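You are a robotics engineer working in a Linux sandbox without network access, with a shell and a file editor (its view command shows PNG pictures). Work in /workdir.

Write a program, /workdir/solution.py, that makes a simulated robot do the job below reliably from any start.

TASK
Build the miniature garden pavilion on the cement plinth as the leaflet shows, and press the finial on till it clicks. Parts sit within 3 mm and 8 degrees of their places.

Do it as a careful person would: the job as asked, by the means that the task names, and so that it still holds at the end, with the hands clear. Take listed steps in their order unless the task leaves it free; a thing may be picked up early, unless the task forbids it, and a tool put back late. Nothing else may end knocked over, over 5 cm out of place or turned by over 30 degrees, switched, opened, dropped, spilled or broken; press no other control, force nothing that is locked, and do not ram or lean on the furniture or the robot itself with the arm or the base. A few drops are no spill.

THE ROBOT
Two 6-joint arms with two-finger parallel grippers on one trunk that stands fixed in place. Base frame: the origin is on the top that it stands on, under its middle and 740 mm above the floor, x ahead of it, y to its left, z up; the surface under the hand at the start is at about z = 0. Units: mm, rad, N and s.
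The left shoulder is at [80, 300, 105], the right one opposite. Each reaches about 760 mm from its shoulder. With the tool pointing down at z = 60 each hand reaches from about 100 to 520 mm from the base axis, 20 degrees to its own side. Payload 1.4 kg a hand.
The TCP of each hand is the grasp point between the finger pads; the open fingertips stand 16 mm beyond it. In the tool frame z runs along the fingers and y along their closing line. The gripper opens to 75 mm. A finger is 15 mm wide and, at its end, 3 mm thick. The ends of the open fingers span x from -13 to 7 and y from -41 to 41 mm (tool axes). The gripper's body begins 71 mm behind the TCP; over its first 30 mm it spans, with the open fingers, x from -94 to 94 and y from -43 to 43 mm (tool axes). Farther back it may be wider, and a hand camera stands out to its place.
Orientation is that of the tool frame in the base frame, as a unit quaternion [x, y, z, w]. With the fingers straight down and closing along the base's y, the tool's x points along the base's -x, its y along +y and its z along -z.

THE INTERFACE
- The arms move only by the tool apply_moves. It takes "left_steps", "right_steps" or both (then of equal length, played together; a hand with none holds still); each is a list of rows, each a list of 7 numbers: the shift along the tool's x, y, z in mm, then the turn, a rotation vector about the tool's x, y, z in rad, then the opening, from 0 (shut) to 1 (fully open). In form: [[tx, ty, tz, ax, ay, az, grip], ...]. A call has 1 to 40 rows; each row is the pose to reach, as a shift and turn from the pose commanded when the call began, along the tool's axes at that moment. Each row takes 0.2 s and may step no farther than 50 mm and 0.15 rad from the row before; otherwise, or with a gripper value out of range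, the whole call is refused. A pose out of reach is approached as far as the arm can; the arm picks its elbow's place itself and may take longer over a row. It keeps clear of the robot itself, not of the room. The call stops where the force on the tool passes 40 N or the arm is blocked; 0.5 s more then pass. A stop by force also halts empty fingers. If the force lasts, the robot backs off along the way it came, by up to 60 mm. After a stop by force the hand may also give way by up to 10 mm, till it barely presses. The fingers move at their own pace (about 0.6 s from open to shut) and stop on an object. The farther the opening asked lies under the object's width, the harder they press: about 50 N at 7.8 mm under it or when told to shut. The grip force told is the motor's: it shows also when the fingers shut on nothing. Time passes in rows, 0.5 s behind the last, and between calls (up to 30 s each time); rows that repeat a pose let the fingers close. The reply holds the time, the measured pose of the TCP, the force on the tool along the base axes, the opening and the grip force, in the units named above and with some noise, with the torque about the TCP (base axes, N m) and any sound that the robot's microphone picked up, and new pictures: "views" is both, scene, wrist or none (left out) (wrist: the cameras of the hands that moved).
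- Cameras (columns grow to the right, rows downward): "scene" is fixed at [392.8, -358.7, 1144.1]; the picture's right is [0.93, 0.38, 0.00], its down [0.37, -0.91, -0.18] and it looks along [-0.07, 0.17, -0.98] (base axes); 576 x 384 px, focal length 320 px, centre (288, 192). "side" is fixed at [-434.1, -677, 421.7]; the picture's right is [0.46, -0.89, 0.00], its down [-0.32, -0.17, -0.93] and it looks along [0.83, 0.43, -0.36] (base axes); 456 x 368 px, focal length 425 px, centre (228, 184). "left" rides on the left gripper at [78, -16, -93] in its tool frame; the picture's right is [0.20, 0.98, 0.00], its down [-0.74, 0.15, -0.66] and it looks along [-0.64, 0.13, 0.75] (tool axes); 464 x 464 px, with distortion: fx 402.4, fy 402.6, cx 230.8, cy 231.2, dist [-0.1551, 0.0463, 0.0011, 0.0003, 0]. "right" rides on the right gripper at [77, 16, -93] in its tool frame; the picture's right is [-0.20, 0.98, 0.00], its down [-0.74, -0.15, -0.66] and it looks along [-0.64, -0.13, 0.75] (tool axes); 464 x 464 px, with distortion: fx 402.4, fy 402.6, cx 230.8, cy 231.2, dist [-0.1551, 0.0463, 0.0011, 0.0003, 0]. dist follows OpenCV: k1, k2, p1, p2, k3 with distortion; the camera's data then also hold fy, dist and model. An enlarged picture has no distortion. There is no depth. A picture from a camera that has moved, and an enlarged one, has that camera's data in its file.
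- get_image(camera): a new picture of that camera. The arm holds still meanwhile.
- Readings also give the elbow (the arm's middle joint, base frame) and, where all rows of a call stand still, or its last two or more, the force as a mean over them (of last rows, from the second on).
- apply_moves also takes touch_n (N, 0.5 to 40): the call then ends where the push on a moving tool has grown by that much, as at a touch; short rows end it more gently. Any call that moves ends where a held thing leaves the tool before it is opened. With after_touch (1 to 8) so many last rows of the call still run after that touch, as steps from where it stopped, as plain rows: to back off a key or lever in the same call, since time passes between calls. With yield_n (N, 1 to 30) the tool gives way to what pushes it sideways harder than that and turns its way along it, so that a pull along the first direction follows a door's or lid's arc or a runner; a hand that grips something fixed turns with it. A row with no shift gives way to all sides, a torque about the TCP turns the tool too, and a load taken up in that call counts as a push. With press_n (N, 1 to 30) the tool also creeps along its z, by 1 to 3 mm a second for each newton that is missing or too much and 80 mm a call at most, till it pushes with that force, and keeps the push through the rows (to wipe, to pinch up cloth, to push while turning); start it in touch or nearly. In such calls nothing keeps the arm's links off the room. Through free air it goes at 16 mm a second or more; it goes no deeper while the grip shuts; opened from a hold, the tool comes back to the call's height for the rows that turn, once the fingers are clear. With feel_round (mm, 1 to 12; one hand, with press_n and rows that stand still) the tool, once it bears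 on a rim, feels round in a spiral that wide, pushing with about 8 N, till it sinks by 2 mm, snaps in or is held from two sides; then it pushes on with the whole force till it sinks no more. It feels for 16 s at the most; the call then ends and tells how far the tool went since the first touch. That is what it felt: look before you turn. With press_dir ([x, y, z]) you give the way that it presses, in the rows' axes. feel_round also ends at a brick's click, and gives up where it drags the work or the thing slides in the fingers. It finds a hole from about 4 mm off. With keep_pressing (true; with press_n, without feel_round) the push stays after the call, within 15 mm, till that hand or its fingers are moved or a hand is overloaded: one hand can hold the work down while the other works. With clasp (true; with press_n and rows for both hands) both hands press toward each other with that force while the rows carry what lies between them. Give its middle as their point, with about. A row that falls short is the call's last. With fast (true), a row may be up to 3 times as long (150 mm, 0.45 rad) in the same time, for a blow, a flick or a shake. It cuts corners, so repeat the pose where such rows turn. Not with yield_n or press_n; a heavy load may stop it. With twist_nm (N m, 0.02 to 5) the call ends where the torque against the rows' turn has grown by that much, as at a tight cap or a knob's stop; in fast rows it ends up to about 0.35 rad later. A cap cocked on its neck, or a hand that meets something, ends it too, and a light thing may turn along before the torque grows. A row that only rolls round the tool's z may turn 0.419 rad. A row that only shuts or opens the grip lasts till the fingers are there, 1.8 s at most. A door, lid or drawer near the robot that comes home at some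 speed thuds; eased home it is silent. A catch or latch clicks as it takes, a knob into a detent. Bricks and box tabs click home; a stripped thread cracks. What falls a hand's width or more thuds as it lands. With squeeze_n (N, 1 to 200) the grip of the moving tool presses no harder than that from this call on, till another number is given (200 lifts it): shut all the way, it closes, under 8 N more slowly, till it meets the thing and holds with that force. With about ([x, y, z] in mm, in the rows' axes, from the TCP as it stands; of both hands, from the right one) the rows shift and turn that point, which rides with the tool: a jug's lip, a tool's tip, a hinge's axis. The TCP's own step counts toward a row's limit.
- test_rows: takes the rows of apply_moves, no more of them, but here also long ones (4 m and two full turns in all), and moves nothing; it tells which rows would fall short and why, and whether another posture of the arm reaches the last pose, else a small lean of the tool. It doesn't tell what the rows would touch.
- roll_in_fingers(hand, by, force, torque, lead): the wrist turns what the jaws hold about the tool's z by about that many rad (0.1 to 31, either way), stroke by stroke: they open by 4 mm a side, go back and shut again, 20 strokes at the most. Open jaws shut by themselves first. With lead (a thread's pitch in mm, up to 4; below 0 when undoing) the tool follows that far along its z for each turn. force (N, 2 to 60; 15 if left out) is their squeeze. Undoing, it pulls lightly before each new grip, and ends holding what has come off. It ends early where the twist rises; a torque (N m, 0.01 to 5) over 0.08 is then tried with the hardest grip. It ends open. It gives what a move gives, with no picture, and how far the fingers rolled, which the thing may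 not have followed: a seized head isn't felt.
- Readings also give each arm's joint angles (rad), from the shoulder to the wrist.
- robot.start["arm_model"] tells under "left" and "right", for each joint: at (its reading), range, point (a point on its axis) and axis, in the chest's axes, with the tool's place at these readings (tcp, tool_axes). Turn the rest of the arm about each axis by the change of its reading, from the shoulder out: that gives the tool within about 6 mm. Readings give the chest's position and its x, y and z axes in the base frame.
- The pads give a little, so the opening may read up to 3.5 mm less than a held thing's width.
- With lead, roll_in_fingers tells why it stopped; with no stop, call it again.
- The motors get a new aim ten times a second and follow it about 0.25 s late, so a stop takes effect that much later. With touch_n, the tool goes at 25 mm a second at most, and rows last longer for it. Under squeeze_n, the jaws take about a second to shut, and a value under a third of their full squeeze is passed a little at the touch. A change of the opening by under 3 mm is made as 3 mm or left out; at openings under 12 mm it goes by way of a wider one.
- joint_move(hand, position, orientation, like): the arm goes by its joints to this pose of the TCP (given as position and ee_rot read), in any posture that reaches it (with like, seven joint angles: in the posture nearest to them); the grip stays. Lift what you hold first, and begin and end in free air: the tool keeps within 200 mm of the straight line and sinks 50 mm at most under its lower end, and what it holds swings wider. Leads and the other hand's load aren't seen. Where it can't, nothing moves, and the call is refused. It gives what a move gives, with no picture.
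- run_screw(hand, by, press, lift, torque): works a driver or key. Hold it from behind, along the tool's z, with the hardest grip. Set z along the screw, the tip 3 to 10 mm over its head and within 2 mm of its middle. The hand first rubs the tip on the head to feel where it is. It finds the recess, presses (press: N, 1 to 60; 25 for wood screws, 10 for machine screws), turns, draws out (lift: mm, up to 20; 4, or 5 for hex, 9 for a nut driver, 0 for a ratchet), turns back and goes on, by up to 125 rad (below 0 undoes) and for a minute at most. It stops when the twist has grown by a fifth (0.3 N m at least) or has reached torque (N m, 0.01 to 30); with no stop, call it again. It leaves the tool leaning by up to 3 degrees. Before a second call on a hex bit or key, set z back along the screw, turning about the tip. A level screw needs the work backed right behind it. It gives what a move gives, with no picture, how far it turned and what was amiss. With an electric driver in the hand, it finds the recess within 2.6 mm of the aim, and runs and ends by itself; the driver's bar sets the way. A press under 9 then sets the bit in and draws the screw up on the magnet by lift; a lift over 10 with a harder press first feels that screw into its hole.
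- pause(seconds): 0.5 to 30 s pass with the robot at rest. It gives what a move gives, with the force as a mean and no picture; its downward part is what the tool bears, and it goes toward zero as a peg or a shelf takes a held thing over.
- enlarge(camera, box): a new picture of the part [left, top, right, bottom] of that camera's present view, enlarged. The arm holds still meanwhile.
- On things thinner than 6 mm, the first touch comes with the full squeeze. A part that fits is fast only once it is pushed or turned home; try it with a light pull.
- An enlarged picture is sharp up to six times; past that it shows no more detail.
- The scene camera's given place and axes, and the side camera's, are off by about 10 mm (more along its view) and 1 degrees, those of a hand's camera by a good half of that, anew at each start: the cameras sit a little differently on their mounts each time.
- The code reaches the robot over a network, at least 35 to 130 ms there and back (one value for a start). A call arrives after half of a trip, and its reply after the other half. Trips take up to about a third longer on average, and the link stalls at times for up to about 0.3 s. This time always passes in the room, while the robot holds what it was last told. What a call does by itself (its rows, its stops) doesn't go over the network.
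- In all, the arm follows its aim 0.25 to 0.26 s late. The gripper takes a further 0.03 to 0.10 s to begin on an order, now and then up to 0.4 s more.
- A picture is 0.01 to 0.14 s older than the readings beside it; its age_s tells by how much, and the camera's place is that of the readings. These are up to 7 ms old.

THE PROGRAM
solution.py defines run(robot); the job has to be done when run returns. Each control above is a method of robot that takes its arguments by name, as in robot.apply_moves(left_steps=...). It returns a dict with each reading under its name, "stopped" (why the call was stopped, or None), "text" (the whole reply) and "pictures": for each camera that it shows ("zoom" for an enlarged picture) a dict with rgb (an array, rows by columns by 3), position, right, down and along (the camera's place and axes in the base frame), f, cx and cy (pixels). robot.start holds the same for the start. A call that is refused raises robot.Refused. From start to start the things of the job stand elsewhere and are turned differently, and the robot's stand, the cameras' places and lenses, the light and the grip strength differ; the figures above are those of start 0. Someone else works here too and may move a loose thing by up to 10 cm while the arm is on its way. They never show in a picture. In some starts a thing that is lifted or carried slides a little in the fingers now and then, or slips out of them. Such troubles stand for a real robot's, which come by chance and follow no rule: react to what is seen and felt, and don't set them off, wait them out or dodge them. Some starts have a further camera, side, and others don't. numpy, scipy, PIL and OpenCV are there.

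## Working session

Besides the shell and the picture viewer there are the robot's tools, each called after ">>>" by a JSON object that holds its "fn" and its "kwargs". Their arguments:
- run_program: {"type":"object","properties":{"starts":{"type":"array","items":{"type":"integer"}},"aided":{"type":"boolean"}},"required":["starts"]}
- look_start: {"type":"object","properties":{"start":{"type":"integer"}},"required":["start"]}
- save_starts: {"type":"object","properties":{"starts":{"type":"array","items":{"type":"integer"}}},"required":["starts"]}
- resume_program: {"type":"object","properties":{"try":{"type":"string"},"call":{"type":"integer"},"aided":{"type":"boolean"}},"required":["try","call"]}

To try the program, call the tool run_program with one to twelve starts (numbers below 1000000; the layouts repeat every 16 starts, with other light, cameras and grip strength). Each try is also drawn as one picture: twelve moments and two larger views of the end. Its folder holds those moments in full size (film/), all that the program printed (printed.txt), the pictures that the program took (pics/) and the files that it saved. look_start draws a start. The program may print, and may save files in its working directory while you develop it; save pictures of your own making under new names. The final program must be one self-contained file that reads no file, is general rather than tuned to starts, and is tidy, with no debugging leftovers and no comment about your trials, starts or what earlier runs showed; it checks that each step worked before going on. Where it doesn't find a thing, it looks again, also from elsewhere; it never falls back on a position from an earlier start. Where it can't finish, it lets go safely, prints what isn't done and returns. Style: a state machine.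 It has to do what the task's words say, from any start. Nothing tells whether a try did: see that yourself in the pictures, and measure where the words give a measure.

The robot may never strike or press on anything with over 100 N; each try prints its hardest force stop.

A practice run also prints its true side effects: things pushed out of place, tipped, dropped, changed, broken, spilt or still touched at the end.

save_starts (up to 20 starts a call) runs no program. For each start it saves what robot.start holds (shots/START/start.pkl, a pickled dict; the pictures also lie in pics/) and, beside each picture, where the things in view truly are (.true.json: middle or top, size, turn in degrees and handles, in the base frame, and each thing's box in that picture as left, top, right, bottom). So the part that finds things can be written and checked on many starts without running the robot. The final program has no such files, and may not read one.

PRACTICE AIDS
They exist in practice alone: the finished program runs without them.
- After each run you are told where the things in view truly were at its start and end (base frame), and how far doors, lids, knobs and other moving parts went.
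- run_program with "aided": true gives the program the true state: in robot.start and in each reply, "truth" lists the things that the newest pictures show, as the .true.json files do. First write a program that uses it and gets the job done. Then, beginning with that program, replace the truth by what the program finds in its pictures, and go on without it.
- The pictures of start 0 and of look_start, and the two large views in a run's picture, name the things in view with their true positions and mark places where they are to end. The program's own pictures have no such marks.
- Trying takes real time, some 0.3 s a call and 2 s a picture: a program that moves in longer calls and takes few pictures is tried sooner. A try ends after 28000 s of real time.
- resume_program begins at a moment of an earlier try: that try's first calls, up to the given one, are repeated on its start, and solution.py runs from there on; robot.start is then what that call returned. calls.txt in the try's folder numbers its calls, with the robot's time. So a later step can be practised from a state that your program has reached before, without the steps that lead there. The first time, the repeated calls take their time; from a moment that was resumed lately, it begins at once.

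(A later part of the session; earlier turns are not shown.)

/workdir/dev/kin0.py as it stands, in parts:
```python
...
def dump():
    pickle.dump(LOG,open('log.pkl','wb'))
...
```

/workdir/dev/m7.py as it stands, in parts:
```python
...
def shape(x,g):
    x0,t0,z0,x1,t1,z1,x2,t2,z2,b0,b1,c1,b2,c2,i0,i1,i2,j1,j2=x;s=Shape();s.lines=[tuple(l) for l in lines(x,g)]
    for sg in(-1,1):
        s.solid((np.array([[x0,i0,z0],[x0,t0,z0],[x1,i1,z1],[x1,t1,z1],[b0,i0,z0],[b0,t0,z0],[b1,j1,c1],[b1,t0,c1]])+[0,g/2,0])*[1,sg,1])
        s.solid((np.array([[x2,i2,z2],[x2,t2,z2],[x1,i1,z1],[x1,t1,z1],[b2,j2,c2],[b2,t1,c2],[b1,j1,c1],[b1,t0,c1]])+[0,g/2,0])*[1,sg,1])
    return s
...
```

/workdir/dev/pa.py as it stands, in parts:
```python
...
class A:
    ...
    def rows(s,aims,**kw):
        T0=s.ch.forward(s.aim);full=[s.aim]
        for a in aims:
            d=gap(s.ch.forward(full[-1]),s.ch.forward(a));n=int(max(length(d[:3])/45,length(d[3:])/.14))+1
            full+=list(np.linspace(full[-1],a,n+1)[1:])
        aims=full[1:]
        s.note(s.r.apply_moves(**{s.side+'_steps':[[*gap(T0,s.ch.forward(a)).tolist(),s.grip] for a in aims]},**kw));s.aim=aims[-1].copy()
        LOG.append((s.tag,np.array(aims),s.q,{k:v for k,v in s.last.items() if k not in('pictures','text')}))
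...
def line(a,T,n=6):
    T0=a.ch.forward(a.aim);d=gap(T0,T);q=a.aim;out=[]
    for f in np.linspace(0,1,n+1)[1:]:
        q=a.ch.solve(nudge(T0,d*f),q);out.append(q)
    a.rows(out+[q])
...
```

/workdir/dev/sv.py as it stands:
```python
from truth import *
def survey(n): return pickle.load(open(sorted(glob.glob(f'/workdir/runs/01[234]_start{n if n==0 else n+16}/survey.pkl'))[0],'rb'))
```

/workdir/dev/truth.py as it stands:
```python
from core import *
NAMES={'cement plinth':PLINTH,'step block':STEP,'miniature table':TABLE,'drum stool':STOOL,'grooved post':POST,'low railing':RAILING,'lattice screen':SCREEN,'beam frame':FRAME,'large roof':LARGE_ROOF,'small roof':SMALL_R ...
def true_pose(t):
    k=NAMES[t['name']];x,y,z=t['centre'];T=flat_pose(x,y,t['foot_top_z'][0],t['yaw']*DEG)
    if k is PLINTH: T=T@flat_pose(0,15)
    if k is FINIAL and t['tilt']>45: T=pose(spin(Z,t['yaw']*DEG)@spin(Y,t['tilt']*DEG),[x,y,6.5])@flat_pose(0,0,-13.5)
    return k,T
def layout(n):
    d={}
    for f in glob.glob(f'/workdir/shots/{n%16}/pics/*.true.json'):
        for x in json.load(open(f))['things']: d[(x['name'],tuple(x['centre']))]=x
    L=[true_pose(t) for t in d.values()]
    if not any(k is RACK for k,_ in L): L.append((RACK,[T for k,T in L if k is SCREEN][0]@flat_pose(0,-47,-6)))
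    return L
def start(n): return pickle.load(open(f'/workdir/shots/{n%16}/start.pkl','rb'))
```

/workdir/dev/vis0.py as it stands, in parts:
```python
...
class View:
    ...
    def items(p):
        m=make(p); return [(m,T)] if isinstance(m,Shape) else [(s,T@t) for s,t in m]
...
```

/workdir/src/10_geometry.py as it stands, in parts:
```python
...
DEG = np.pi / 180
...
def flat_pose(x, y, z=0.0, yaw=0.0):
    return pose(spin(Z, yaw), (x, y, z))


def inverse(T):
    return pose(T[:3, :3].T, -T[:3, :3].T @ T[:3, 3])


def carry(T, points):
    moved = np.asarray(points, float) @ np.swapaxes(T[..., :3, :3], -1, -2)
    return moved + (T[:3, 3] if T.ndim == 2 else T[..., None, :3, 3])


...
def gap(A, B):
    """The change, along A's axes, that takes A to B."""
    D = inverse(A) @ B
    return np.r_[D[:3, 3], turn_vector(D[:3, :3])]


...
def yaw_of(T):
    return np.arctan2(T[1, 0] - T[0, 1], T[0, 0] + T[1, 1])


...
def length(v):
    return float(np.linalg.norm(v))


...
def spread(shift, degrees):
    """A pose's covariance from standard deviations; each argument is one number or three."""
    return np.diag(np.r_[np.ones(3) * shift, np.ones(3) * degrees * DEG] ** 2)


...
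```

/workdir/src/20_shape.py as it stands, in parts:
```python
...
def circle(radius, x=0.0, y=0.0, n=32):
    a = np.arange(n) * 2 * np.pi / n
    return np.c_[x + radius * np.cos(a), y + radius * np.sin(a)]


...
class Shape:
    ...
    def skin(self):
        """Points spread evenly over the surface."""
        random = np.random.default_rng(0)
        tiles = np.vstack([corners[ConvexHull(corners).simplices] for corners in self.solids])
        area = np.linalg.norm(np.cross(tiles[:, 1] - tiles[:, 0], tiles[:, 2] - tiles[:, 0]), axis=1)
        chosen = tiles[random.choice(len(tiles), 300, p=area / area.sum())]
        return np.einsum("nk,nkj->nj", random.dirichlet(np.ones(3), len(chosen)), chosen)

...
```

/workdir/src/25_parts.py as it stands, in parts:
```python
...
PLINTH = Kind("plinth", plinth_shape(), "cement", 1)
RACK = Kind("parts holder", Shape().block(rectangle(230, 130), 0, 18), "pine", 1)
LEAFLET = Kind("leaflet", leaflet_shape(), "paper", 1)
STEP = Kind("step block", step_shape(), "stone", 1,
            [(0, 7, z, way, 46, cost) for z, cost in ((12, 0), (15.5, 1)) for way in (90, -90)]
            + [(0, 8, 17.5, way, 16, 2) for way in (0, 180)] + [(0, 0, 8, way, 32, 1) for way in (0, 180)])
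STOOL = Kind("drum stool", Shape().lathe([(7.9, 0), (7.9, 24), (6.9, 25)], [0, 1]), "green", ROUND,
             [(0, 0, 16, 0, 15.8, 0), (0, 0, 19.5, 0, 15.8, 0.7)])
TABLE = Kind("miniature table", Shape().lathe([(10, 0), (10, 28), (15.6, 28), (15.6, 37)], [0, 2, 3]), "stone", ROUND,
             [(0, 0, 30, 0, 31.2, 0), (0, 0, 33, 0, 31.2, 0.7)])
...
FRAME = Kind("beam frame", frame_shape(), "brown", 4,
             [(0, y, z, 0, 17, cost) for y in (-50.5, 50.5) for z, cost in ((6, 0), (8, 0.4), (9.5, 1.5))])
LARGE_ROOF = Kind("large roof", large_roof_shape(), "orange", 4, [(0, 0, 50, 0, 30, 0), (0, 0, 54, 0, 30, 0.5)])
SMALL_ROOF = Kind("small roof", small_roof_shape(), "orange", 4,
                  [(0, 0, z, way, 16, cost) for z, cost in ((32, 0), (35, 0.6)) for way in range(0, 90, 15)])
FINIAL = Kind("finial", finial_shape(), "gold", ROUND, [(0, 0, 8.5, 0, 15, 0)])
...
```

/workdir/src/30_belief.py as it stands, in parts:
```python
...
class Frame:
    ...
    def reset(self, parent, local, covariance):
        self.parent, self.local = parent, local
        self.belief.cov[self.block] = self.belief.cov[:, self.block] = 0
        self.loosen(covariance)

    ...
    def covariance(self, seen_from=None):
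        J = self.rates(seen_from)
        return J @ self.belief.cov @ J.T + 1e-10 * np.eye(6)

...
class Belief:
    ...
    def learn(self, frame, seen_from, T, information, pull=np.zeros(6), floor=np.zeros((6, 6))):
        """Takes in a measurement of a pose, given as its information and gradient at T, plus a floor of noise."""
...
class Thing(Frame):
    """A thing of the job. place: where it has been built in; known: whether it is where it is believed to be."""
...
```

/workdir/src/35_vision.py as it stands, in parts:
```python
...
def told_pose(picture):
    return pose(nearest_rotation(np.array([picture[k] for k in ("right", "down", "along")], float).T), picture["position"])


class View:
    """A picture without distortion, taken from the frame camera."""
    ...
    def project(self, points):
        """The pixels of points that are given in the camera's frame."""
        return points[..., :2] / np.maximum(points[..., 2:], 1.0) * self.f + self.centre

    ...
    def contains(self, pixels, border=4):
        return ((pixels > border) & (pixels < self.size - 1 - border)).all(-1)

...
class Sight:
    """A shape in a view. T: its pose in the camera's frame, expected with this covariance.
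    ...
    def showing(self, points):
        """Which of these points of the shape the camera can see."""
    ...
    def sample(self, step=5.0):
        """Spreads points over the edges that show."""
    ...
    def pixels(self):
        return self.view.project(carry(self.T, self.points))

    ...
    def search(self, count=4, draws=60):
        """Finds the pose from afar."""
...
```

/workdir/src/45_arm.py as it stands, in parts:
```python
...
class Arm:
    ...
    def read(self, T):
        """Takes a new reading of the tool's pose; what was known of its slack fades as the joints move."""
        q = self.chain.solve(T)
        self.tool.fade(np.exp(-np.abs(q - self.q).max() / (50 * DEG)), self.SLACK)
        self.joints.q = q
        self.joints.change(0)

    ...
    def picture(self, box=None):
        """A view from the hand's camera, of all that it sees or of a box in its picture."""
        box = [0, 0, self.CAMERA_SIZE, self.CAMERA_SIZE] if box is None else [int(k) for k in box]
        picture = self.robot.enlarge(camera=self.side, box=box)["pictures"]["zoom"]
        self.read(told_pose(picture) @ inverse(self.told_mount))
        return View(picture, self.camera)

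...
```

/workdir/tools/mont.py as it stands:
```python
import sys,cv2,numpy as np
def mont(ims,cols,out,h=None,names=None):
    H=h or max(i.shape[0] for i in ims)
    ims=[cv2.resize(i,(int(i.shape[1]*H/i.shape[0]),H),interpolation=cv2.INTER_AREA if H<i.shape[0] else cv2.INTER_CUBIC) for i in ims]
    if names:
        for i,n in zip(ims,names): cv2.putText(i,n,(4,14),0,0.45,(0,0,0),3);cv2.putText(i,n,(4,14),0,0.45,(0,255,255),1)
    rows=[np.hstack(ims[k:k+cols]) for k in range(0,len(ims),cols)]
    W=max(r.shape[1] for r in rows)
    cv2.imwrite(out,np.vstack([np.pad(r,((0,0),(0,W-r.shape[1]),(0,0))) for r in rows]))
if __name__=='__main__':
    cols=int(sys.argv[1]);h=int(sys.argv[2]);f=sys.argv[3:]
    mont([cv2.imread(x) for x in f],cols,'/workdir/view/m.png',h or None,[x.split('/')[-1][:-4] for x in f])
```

View /workdir/view/m.png

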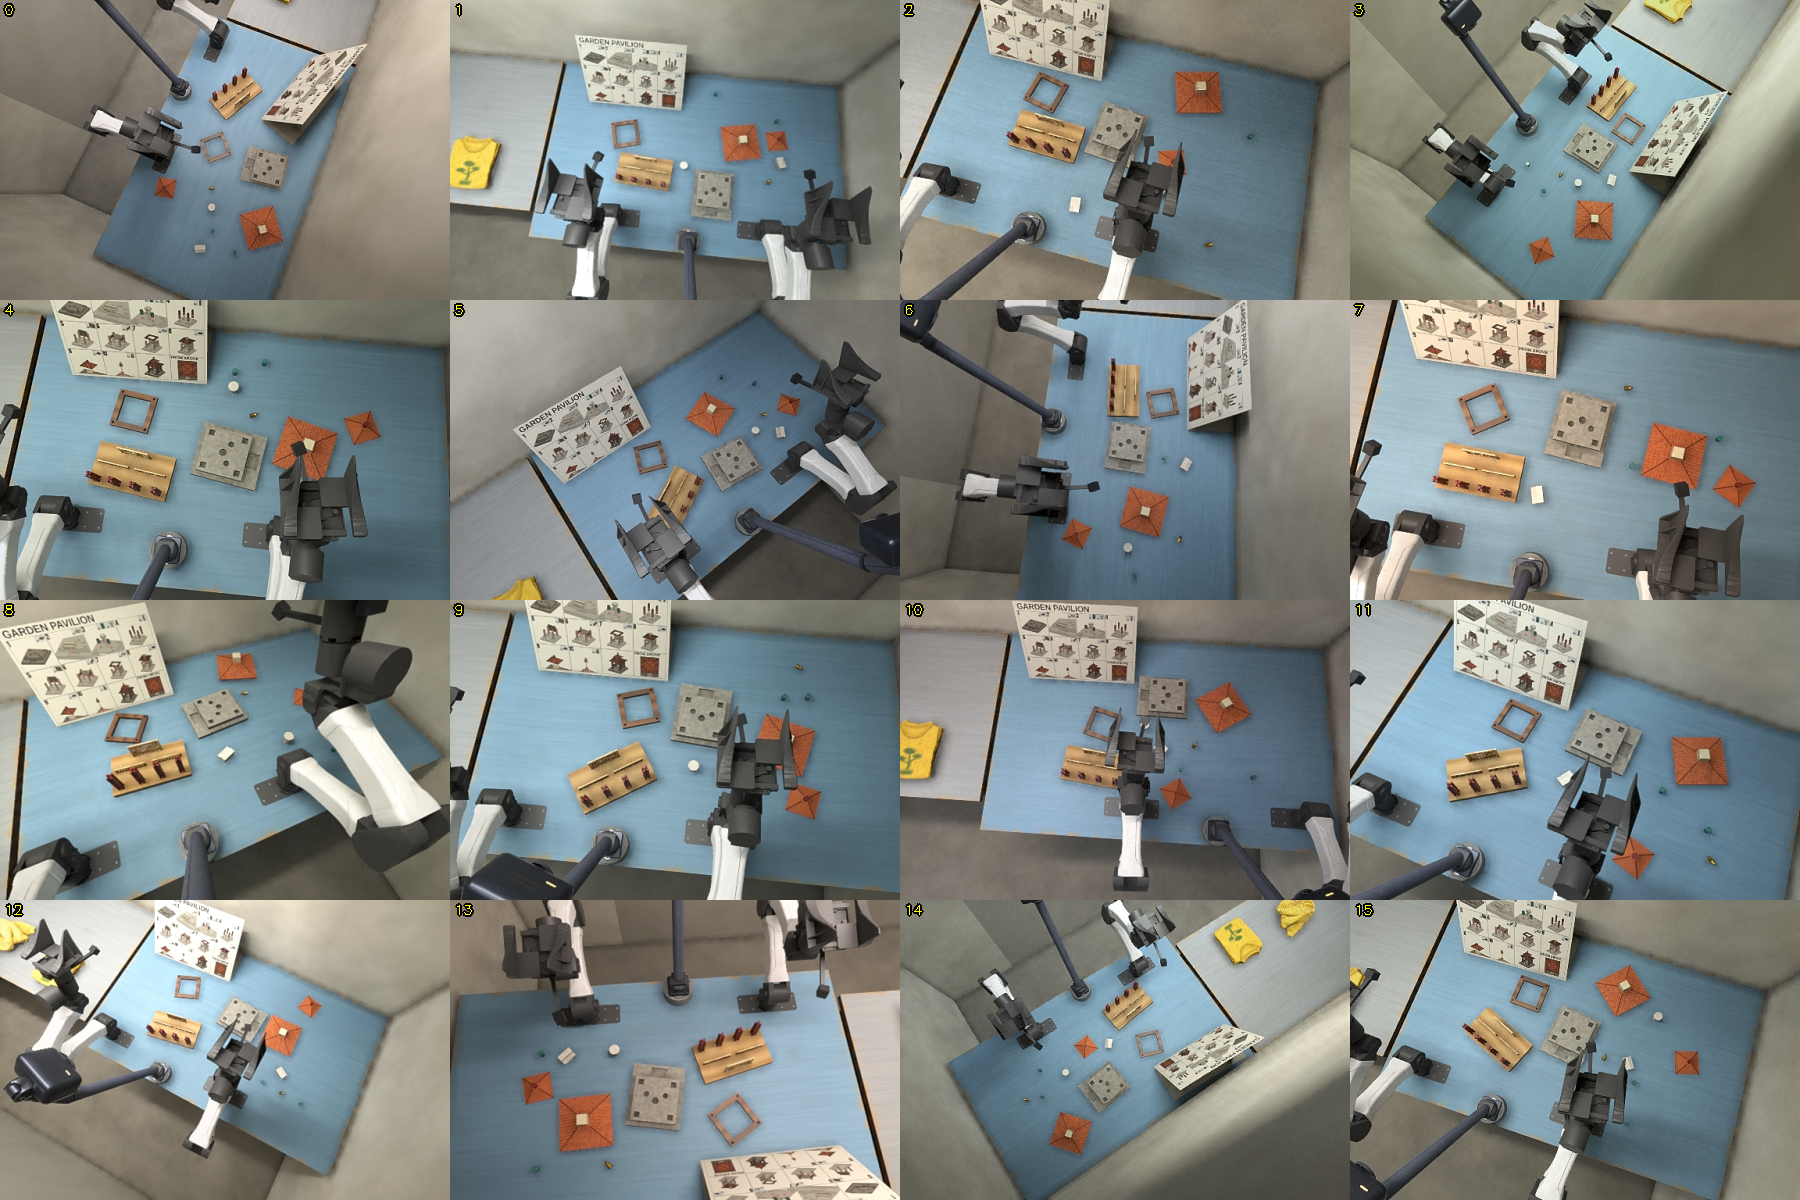

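```bash
cd /workdir && cat >> src/35_vision.py <<'E'


def mosaic(whole, tiles, zoom):
    """One sharp picture from enlarged tiles, each matched in brightness to the whole picture."""
    size = tuple(zoom * np.array(whole["rgb"].shape[1::-1]))
    plain = cv2.resize(whole["rgb"], size, interpolation=cv2.INTER_CUBIC)
    sharp = dict(whole, rgb=plain.copy(), **{key: whole[key] * zoom for key in ("f", "cx", "cy")})
    for tile in tiles:
        scale = sharp["f"] / tile["f"]
        M = np.c_[scale * np.eye(2), [sharp[c] - 0.5 - scale * (tile[c] - 0.5) for c in ("cx", "cy")]]
        laid = cv2.warpAffine(tile["rgb"], M, size, flags=cv2.INTER_CUBIC, borderMode=cv2.BORDER_REPLICATE)
        inside = cv2.warpAffine(np.ones(tile["rgb"].shape[:2], np.uint8), M, size, flags=cv2.INTER_NEAREST) > 0
        gain = np.median((plain[inside][::7] + 1.0) / (laid[inside][::7] + 1.0))
        sharp["rgb"][inside] = np.clip(laid[inside] * gain, 0, 255)
    return sharp
E
cat > dev/core.py <<'E'
import glob,sys,pickle,json,time
sys.path.insert(0,'/workdir/tools')
from mont import mont
for _f in sorted(glob.glob('/workdir/src/[0-9]*.py')):
    exec(compile(open(_f).read(),_f,'exec'))
def draw(sights,scale=1,view=None,crop=None,colour=(0,255,0)):
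    v=view or sights[0].view
    im=cv2.resize(v.rgb[:,:,::-1].copy(),None,fx=scale,fy=scale,interpolation=cv2.INTER_AREA if scale<1 else cv2.INTER_CUBIC);P=[]
    for s in sights:
        s=Sight(s.view,s.shape,s.T,s.covariance,s.beside,s.before);s.sample(3/scale)
        for p in ((s.pixels()+.5)*scale-.5): im[int(np.clip(round(p[1]),0,im.shape[0]-1)),int(np.clip(round(p[0]),0,im.shape[1]-1))]=colour;P.append(p)
    if crop is not None and P:
        P=np.array(P);c=(P.min(0)+P.max(0))/2;h=np.ptp(P,axis=0).max()/2+crop;im=cv2.getRectSubPix(im,(int(2*h),int(2*h)),tuple(map(float,c)))
    return im
E
cat > dev/t_col.py <<'E'
from sv import *
from collections import defaultdict
C=defaultdict(list);out={}
for n in range(16):
    s=survey(n);t0=time.time();m=mosaic(s['full'],[p for _,p in s['tiles']],3)
    b=Belief();cam=Frame(b,None,told_pose(m),spread((10,10,20),1));v=View(m,cam);L=layout(n);things=[]
    for k,T in L:
        t=Thing(b,k);t.reset(None,T,spread((.4,.4,.1),(.05,.05,.4)));things.append(t)
    sup=[]
    def sight(t): return Sight(v,t.shape,inverse(cam.T)@t.T,t.covariance(cam),[(o.shape,inverse(t.T)@o.T,-.12) for o in things if o is not t and length(o.middle-t.middle)<200])
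    for k in (LARGE_ROOF,PLINTH,RACK,FRAME,SMALL_ROOF):
        for t in things:
            if t.kind is k:
                g=sight(t).search();sup.append(round(g.support,2))
                if g.support>.4: b.learn(t,cam,g.T,g.information,g.pull)
    print(n,sup,gap(told_pose(m),cam.T)[:3].round(0),(gap(told_pose(m),cam.T)[3:]/DEG).round(1),round(time.time()-t0,1))
    out[n]=(m,cam.T)
    for t in things:
        g=sight(t);pts=t.shape.skin[g.showing(t.shape.skin)]
        if len(pts)>5:
            px=v.project(carry(g.T,pts)).round().astype(int);C[t.kind.name].append((n,v.rgb[px[:,1],px[:,0]]))
    g=np.c_[np.random.default_rng(0).uniform([50,-600],[700,300],(400,2)),np.zeros(400)];px=v.project(carry(inverse(cam.T),g));px=px[v.contains(px)].round().astype(int);C['top'].append((n,v.rgb[px[:,1],px[:,0]]))
pickle.dump(out,open('mosaics.pkl','wb'));pickle.dump(dict(C),open('colours.pkl','wb'))
for k,l in C.items():
    med=np.array([np.median(np.log(c+8.)@np.array([[1,-1,0],[0,1,-1],[1/3,1/3,1/3]]).T,0) for _,c in l])
    print(f'{k:16s}',np.percentile(med,[10,50,90],axis=0).T.round(2).tolist())
E
cd dev && python3 t_col.py
```

```text
0 [0.96, 0.87, 0.93, 0.86, 0.89] [ -7.   4. -17.] [-0.7 -0.3 -0.3] 2.8
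1 [0.91, 0.89, 0.89, 0.87, 0.84] [-2. -8.  3.] [-0.4 -0.1 -0.9] 2.6
2 [0.83, 0.83, 0.98, 0.94, 0.46] [ 9. -1.  5.] [-1.3  1.   1. ] 2.9
3 [0.97, 0.89, 0.91, 0.89, 0.95] [ 6.  2. -0.] [ 0.2 -0.7  0.1] 2.0
4 [0.76, 0.97, 0.96, 0.95, 0.81] [  0.   5. -15.] [-1.1  0.1 -0.1] 3.0
5 [0.9, 0.94, 0.66, 0.91, 0.79] [ -6.   4. -14.] [ 0.4 -0.9  0.2] 2.2
6 [0.95, 0.86, 0.97, 0.92, 0.94] [ 3. -3.  1.] [1.2 0.5 0.4] 1.8
7 [0.84, 0.96, 0.96, 0.92, 0.8] [-0.  5. 17.] [ 0.3 -1.1 -0.2] 3.1
8 [0.78, 0.34, 0.91, 0.87, 0.33] [-3. -5. -1.] [-0.2  1.  -0.1] 2.3
9 [0.53, 0.87, 0.98, 0.9, 0.73] [  1.   5. -15.] [ 0.3 -0.   0. ] 2.5
10 [0.88, 0.9, 0.69, 0.75, 0.93] [ -4.   9. -21.] [ 0.1 -0.6  0.9] 2.8
11 [0.79, 0.88, 0.89, 0.93, 0.7] [ 3. -2.  1.] [0.6 0.7 0.3] 2.6
12 [0.81, 0.78, 0.96, 0.89, 0.79] [ 1. -1. 18.] [-0.1  0.4  0.8] 1.9
13 [0.93, 0.84, 0.93, 0.89, 0.79] [-8. -2.  1.] [0.6 1.  0.2] 2.3
14 [0.94, 0.91, 0.94, 0.84, 0.88] [  5.   0. -14.] [-0.4  1.   0.9] 2.7
15 [0.87, 0.84, 0.98, 0.94, 0.82] [ 7. -6. -7.] [-1.4  0.1  0.8] 2.4
plinth           [[0.01, 0.02, 0.08], [0.07, 0.1, 0.13], [4.91, 5.01, 5.11]]
step block       [[-0.01, 0.01, 0.05], [0.04, 0.06, 0.1], [4.73, 5.18, 5.43]]
miniature table  [[-0.02, 0.02, 0.07], [0.03, 0.07, 0.09], [4.2, 5.17, 5.43]]
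drum stool       [[-0.58, -0.45, -0.34], [-0.07, -0.03, 0.03], [4.31, 4.47, 4.6]]
grooved post     [[0.37, 0.52, 0.63], [0.12, 0.23, 0.33], [3.9, 4.06, 4.2]]
low railing      [[0.18, 0.3, 0.37], [0.34, 0.51, 0.6], [4.05, 4.18, 4.86]]
lattice screen   [[0.16, 0.23, 0.3], [0.33, 0.41, 0.5], [4.32, 4.54, 4.69]]
beam frame       [[0.13, 0.21, 0.27], [0.08, 0.17, 0.21], [4.57, 4.71, 4.9]]
large roof       [[0.53, 0.56, 0.62], [0.37, 0.41, 0.46], [4.43, 4.59, 4.67]]
small roof       [[0.34, 0.59, 0.63], [0.3, 0.44, 0.5], [4.35, 4.46, 4.67]]
finial           [[0.07, 0.12, 0.17], [0.52, 0.59, 0.88], [4.05, 4.18, 4.28]]
parts holder     [[0.18, 0.2, 0.24], [0.34, 0.37, 0.42], [4.93, 5.02, 5.08]]
top              [[-0.23, -0.21, -0.15], [-0.13, -0.09, -0.06], [4.82, 4.96, 5.04]]
leaflet          [[0.0, 0.0, 0.0], [0.05, 0.05, 0.05], [5.55, 5.55, 5.55]]
```

```bash
cd /workdir/dev && python3 - <<'E'
from sv import *
M=pickle.load(open('mosaics.pkl','rb'));rows=[]
for kinds in ((FINIAL,),(STOOL,),(TABLE,),(STEP,)):
  for n in range(16):
    m,T=M[n];b=Belief();v=View(m,Frame(b,None,T,spread(0,0)))
    c=[v.project(carry(inverse(T)@P,k.shape.middle)) for k,P in layout(n) if k in kinds]
    rows.append(cv2.getRectSubPix(v.rgb[:,:,::-1].copy(),(56,56),tuple(map(float,c[0]))) if c else np.zeros((56,56,3),np.uint8))
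mont(rows,16,'../view/a.png',100)
ims=[]
for n in (0,1,3,6,13,14,8,10):
    m,T=M[n];b=Belief();v=View(m,Frame(b,None,T,spread(0,0)))
    P=[P for k,P in layout(n) if k is LEAFLET]
    if not P: continue
    s=Sight(v,LEAFLET.shape,inverse(T)@P[0],spread(1,1));ims.append(draw([s],1,crop=50));print(n,P[0][:2,3],yaw_of(P[0])/DEG)
mont(ims,4,'../view/b.png',400)
a,b=cv2.imread('../view/a.png'),cv2.imread('../view/b.png');cv2.imwrite('../view/m.png',np.vstack([a,np.pad(b,((0,0),(0,a.shape[1]-b.shape[1]),(0,0)))]))
E
python3 - <<'E'
import json,glob
for f in sorted(glob.glob('/workdir/shots/*/pics/*scene.true.json')):
    for t in json.load(open(f))['things']:
        if t['name']=='leaflet': print(f.split('/')[3],t)
E
```

```text
12 {'name': 'leaflet', 'centre': [638.0, 151.0, 133.0], 'size': [420.0, 193.0, 265.0], 'yaw': -86.0, 'tilt': 0, 'foot_top_z': [0.0, 265.0], 'box': [158, 0, 285, 104]}Traceback (most recent call last):
  File "<stdin>", line 15, in <module>
  File "/workdir/tools/mont.py", line 8, in mont
    W=max(r.shape[1] for r in rows)
ValueError: max() iterable argument is empty
```

View /workdir/view/m.png

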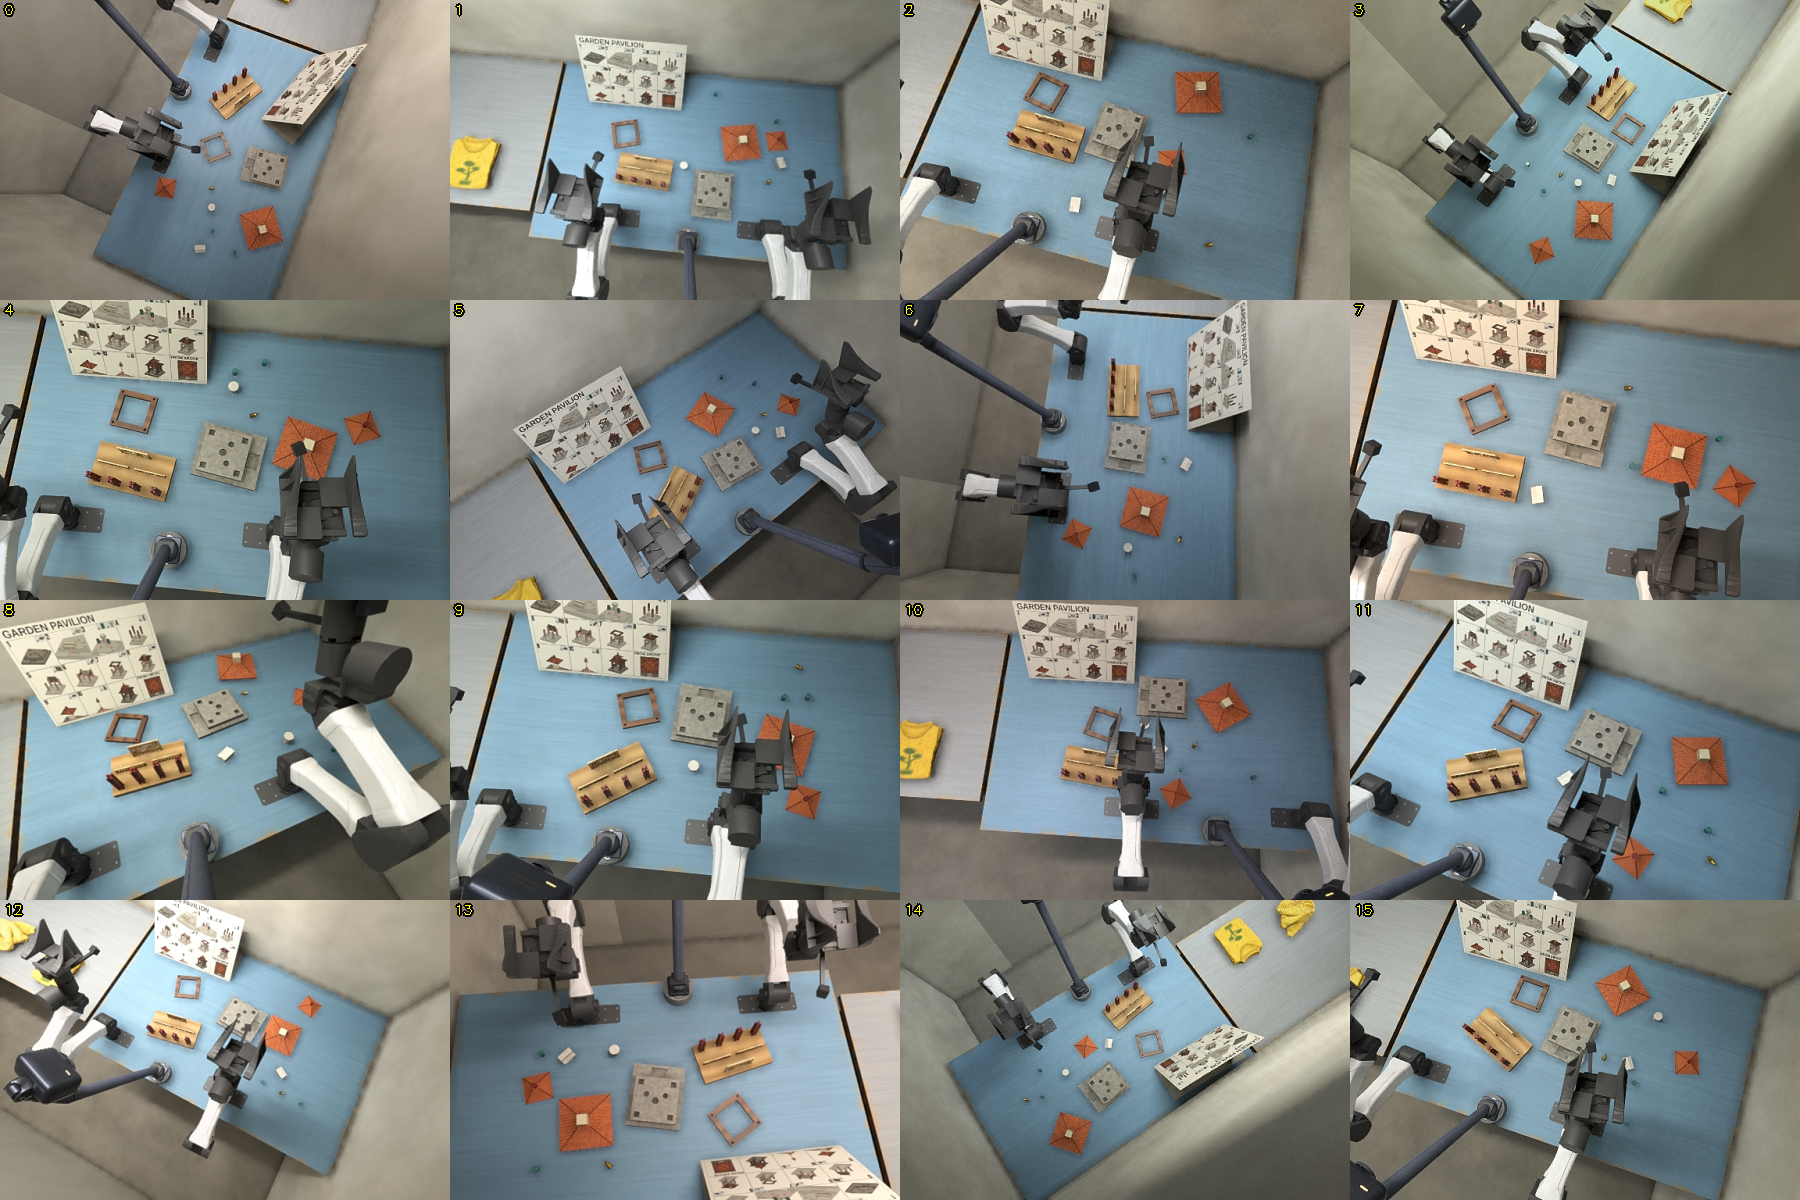

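```bash
cd /workdir/dev && python3 - <<'E'
s=open('truth.py').read()
s=s.replace("    return L\ndef start","    if n%16 in LEAF and not any(k is LEAFLET for k,_ in L): x,y,a=LEAF[n%16];L.append((LEAFLET,flat_pose(x,y,0,a*DEG)))\n    return L\nLEAF={3:(597,305,-89),14:(625,294,-93),12:(638,151,-86)}\ndef start")
open('truth.py','w').write(s)
E
python3 - <<'E' && echo done
from sv import *
M=pickle.load(open('mosaics.pkl','rb'));rows=[]
for kinds in ((FINIAL,),(STOOL,),(TABLE,),(STEP,)):
  for n in range(16):
    m,T=M[n];b=Belief();v=View(m,Frame(b,None,T,spread(0,0)))
    c=[v.project(carry(inverse(T)@P,k.shape.middle)) for k,P in layout(n) if k in kinds]
    rows.append(cv2.getRectSubPix(v.rgb[:,:,::-1].copy(),(56,56),tuple(map(float,c[0]))) if c else np.zeros((56,56,3),np.uint8))
mont(rows,16,'../view/a.png',90)
ims=[]
for n in (3,14,12):
    m,T=M[n];b=Belief();v=View(m,Frame(b,None,T,spread(0,0)))
    P=[P for k,P in layout(n) if k is LEAFLET]
    s=Sight(v,LEAFLET.shape,inverse(T)@P[0],spread(1,1));ims.append(draw([s],1,crop=50,colour=(0,0,255)))
mont(ims,4,'../view/b.png',480)
a,b=cv2.imread('../view/a.png'),cv2.imread('../view/b.png');cv2.imwrite('../view/m.png',np.vstack([a,b]))
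E
```

```text
done
```

View /workdir/view/m.png

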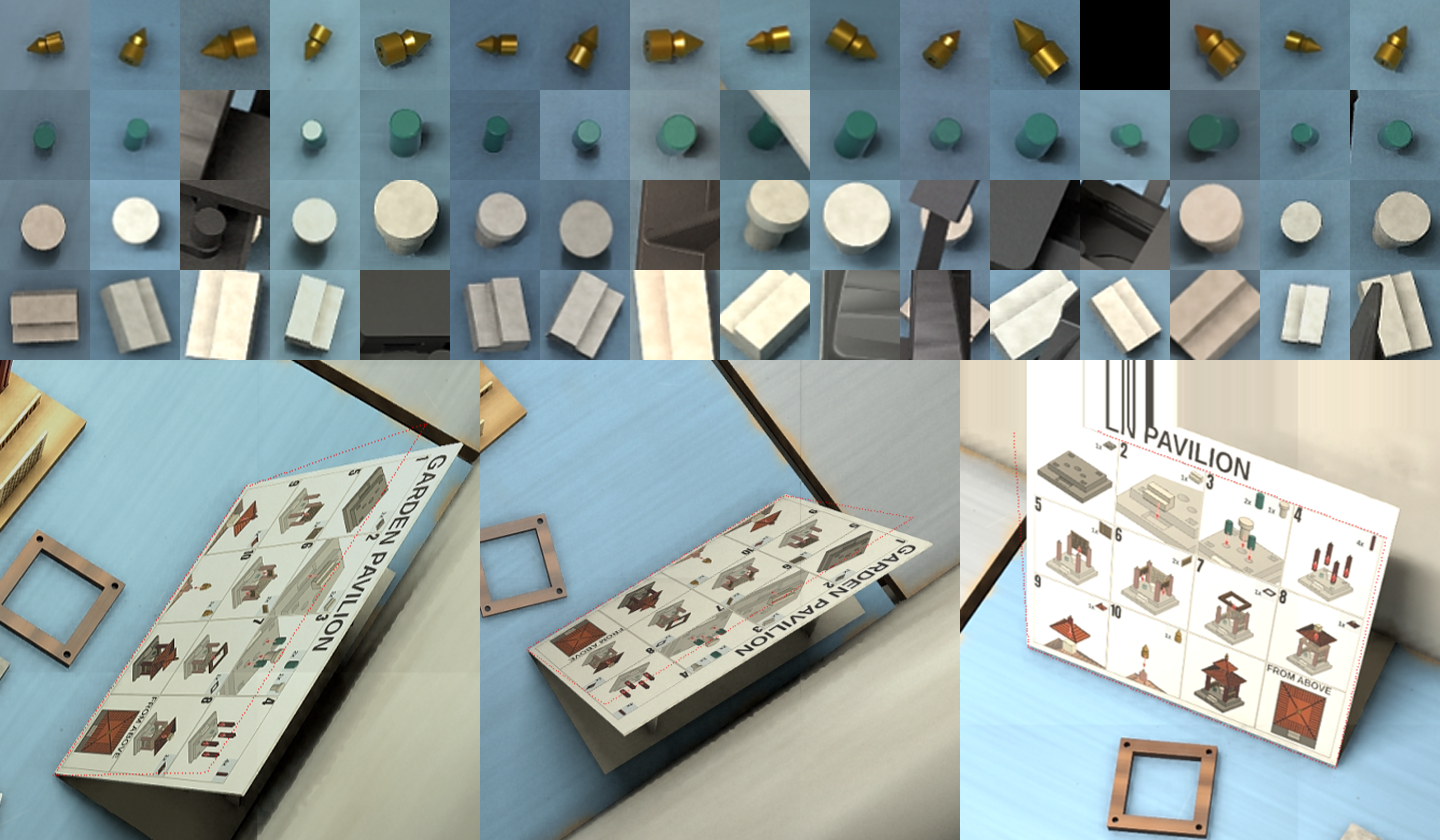

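```bash
cd /workdir/dev && python3 - <<'E' && echo done
import pickle,numpy as np,cv2
C=pickle.load(open('colours.pkl','rb'));ims=[]
for k in ['top','plinth','step block','drum stool','grooved post','parts holder','lattice screen','beam frame','large roof','finial']:
    c=np.vstack([c for _,c in C[k]]).astype(float);l=np.log(c+8);a=l[:,0]-l[:,1];b=l[:,1]-l[:,2]
    im=np.full((300,300,3),255,np.uint8)
    for g in np.arange(-.8,1.3,.2):
        u=int((g+.8)*150);cv2.line(im,(u,0),(u,299),(0,0,0) if abs(g)<.01 else (225,225,225));v=int((1.4-g)*150);cv2.line(im,(0,v),(299,v),(0,0,0) if abs(g)<.01 else (225,225,225))
    for x,y,p in zip(a,b,c): cv2.circle(im,(int((x+.8)*150),int((1.4-y)*150)),1,tuple(map(float,p[::-1]*.9)),-1)
    cv2.putText(im,k,(4,14),0,.5,(0,0,0));ims.append(im)
cv2.imwrite('../view/m.png',np.vstack([np.hstack(ims[:5]),np.hstack(ims[5:])]))
E
```

```text
done
```

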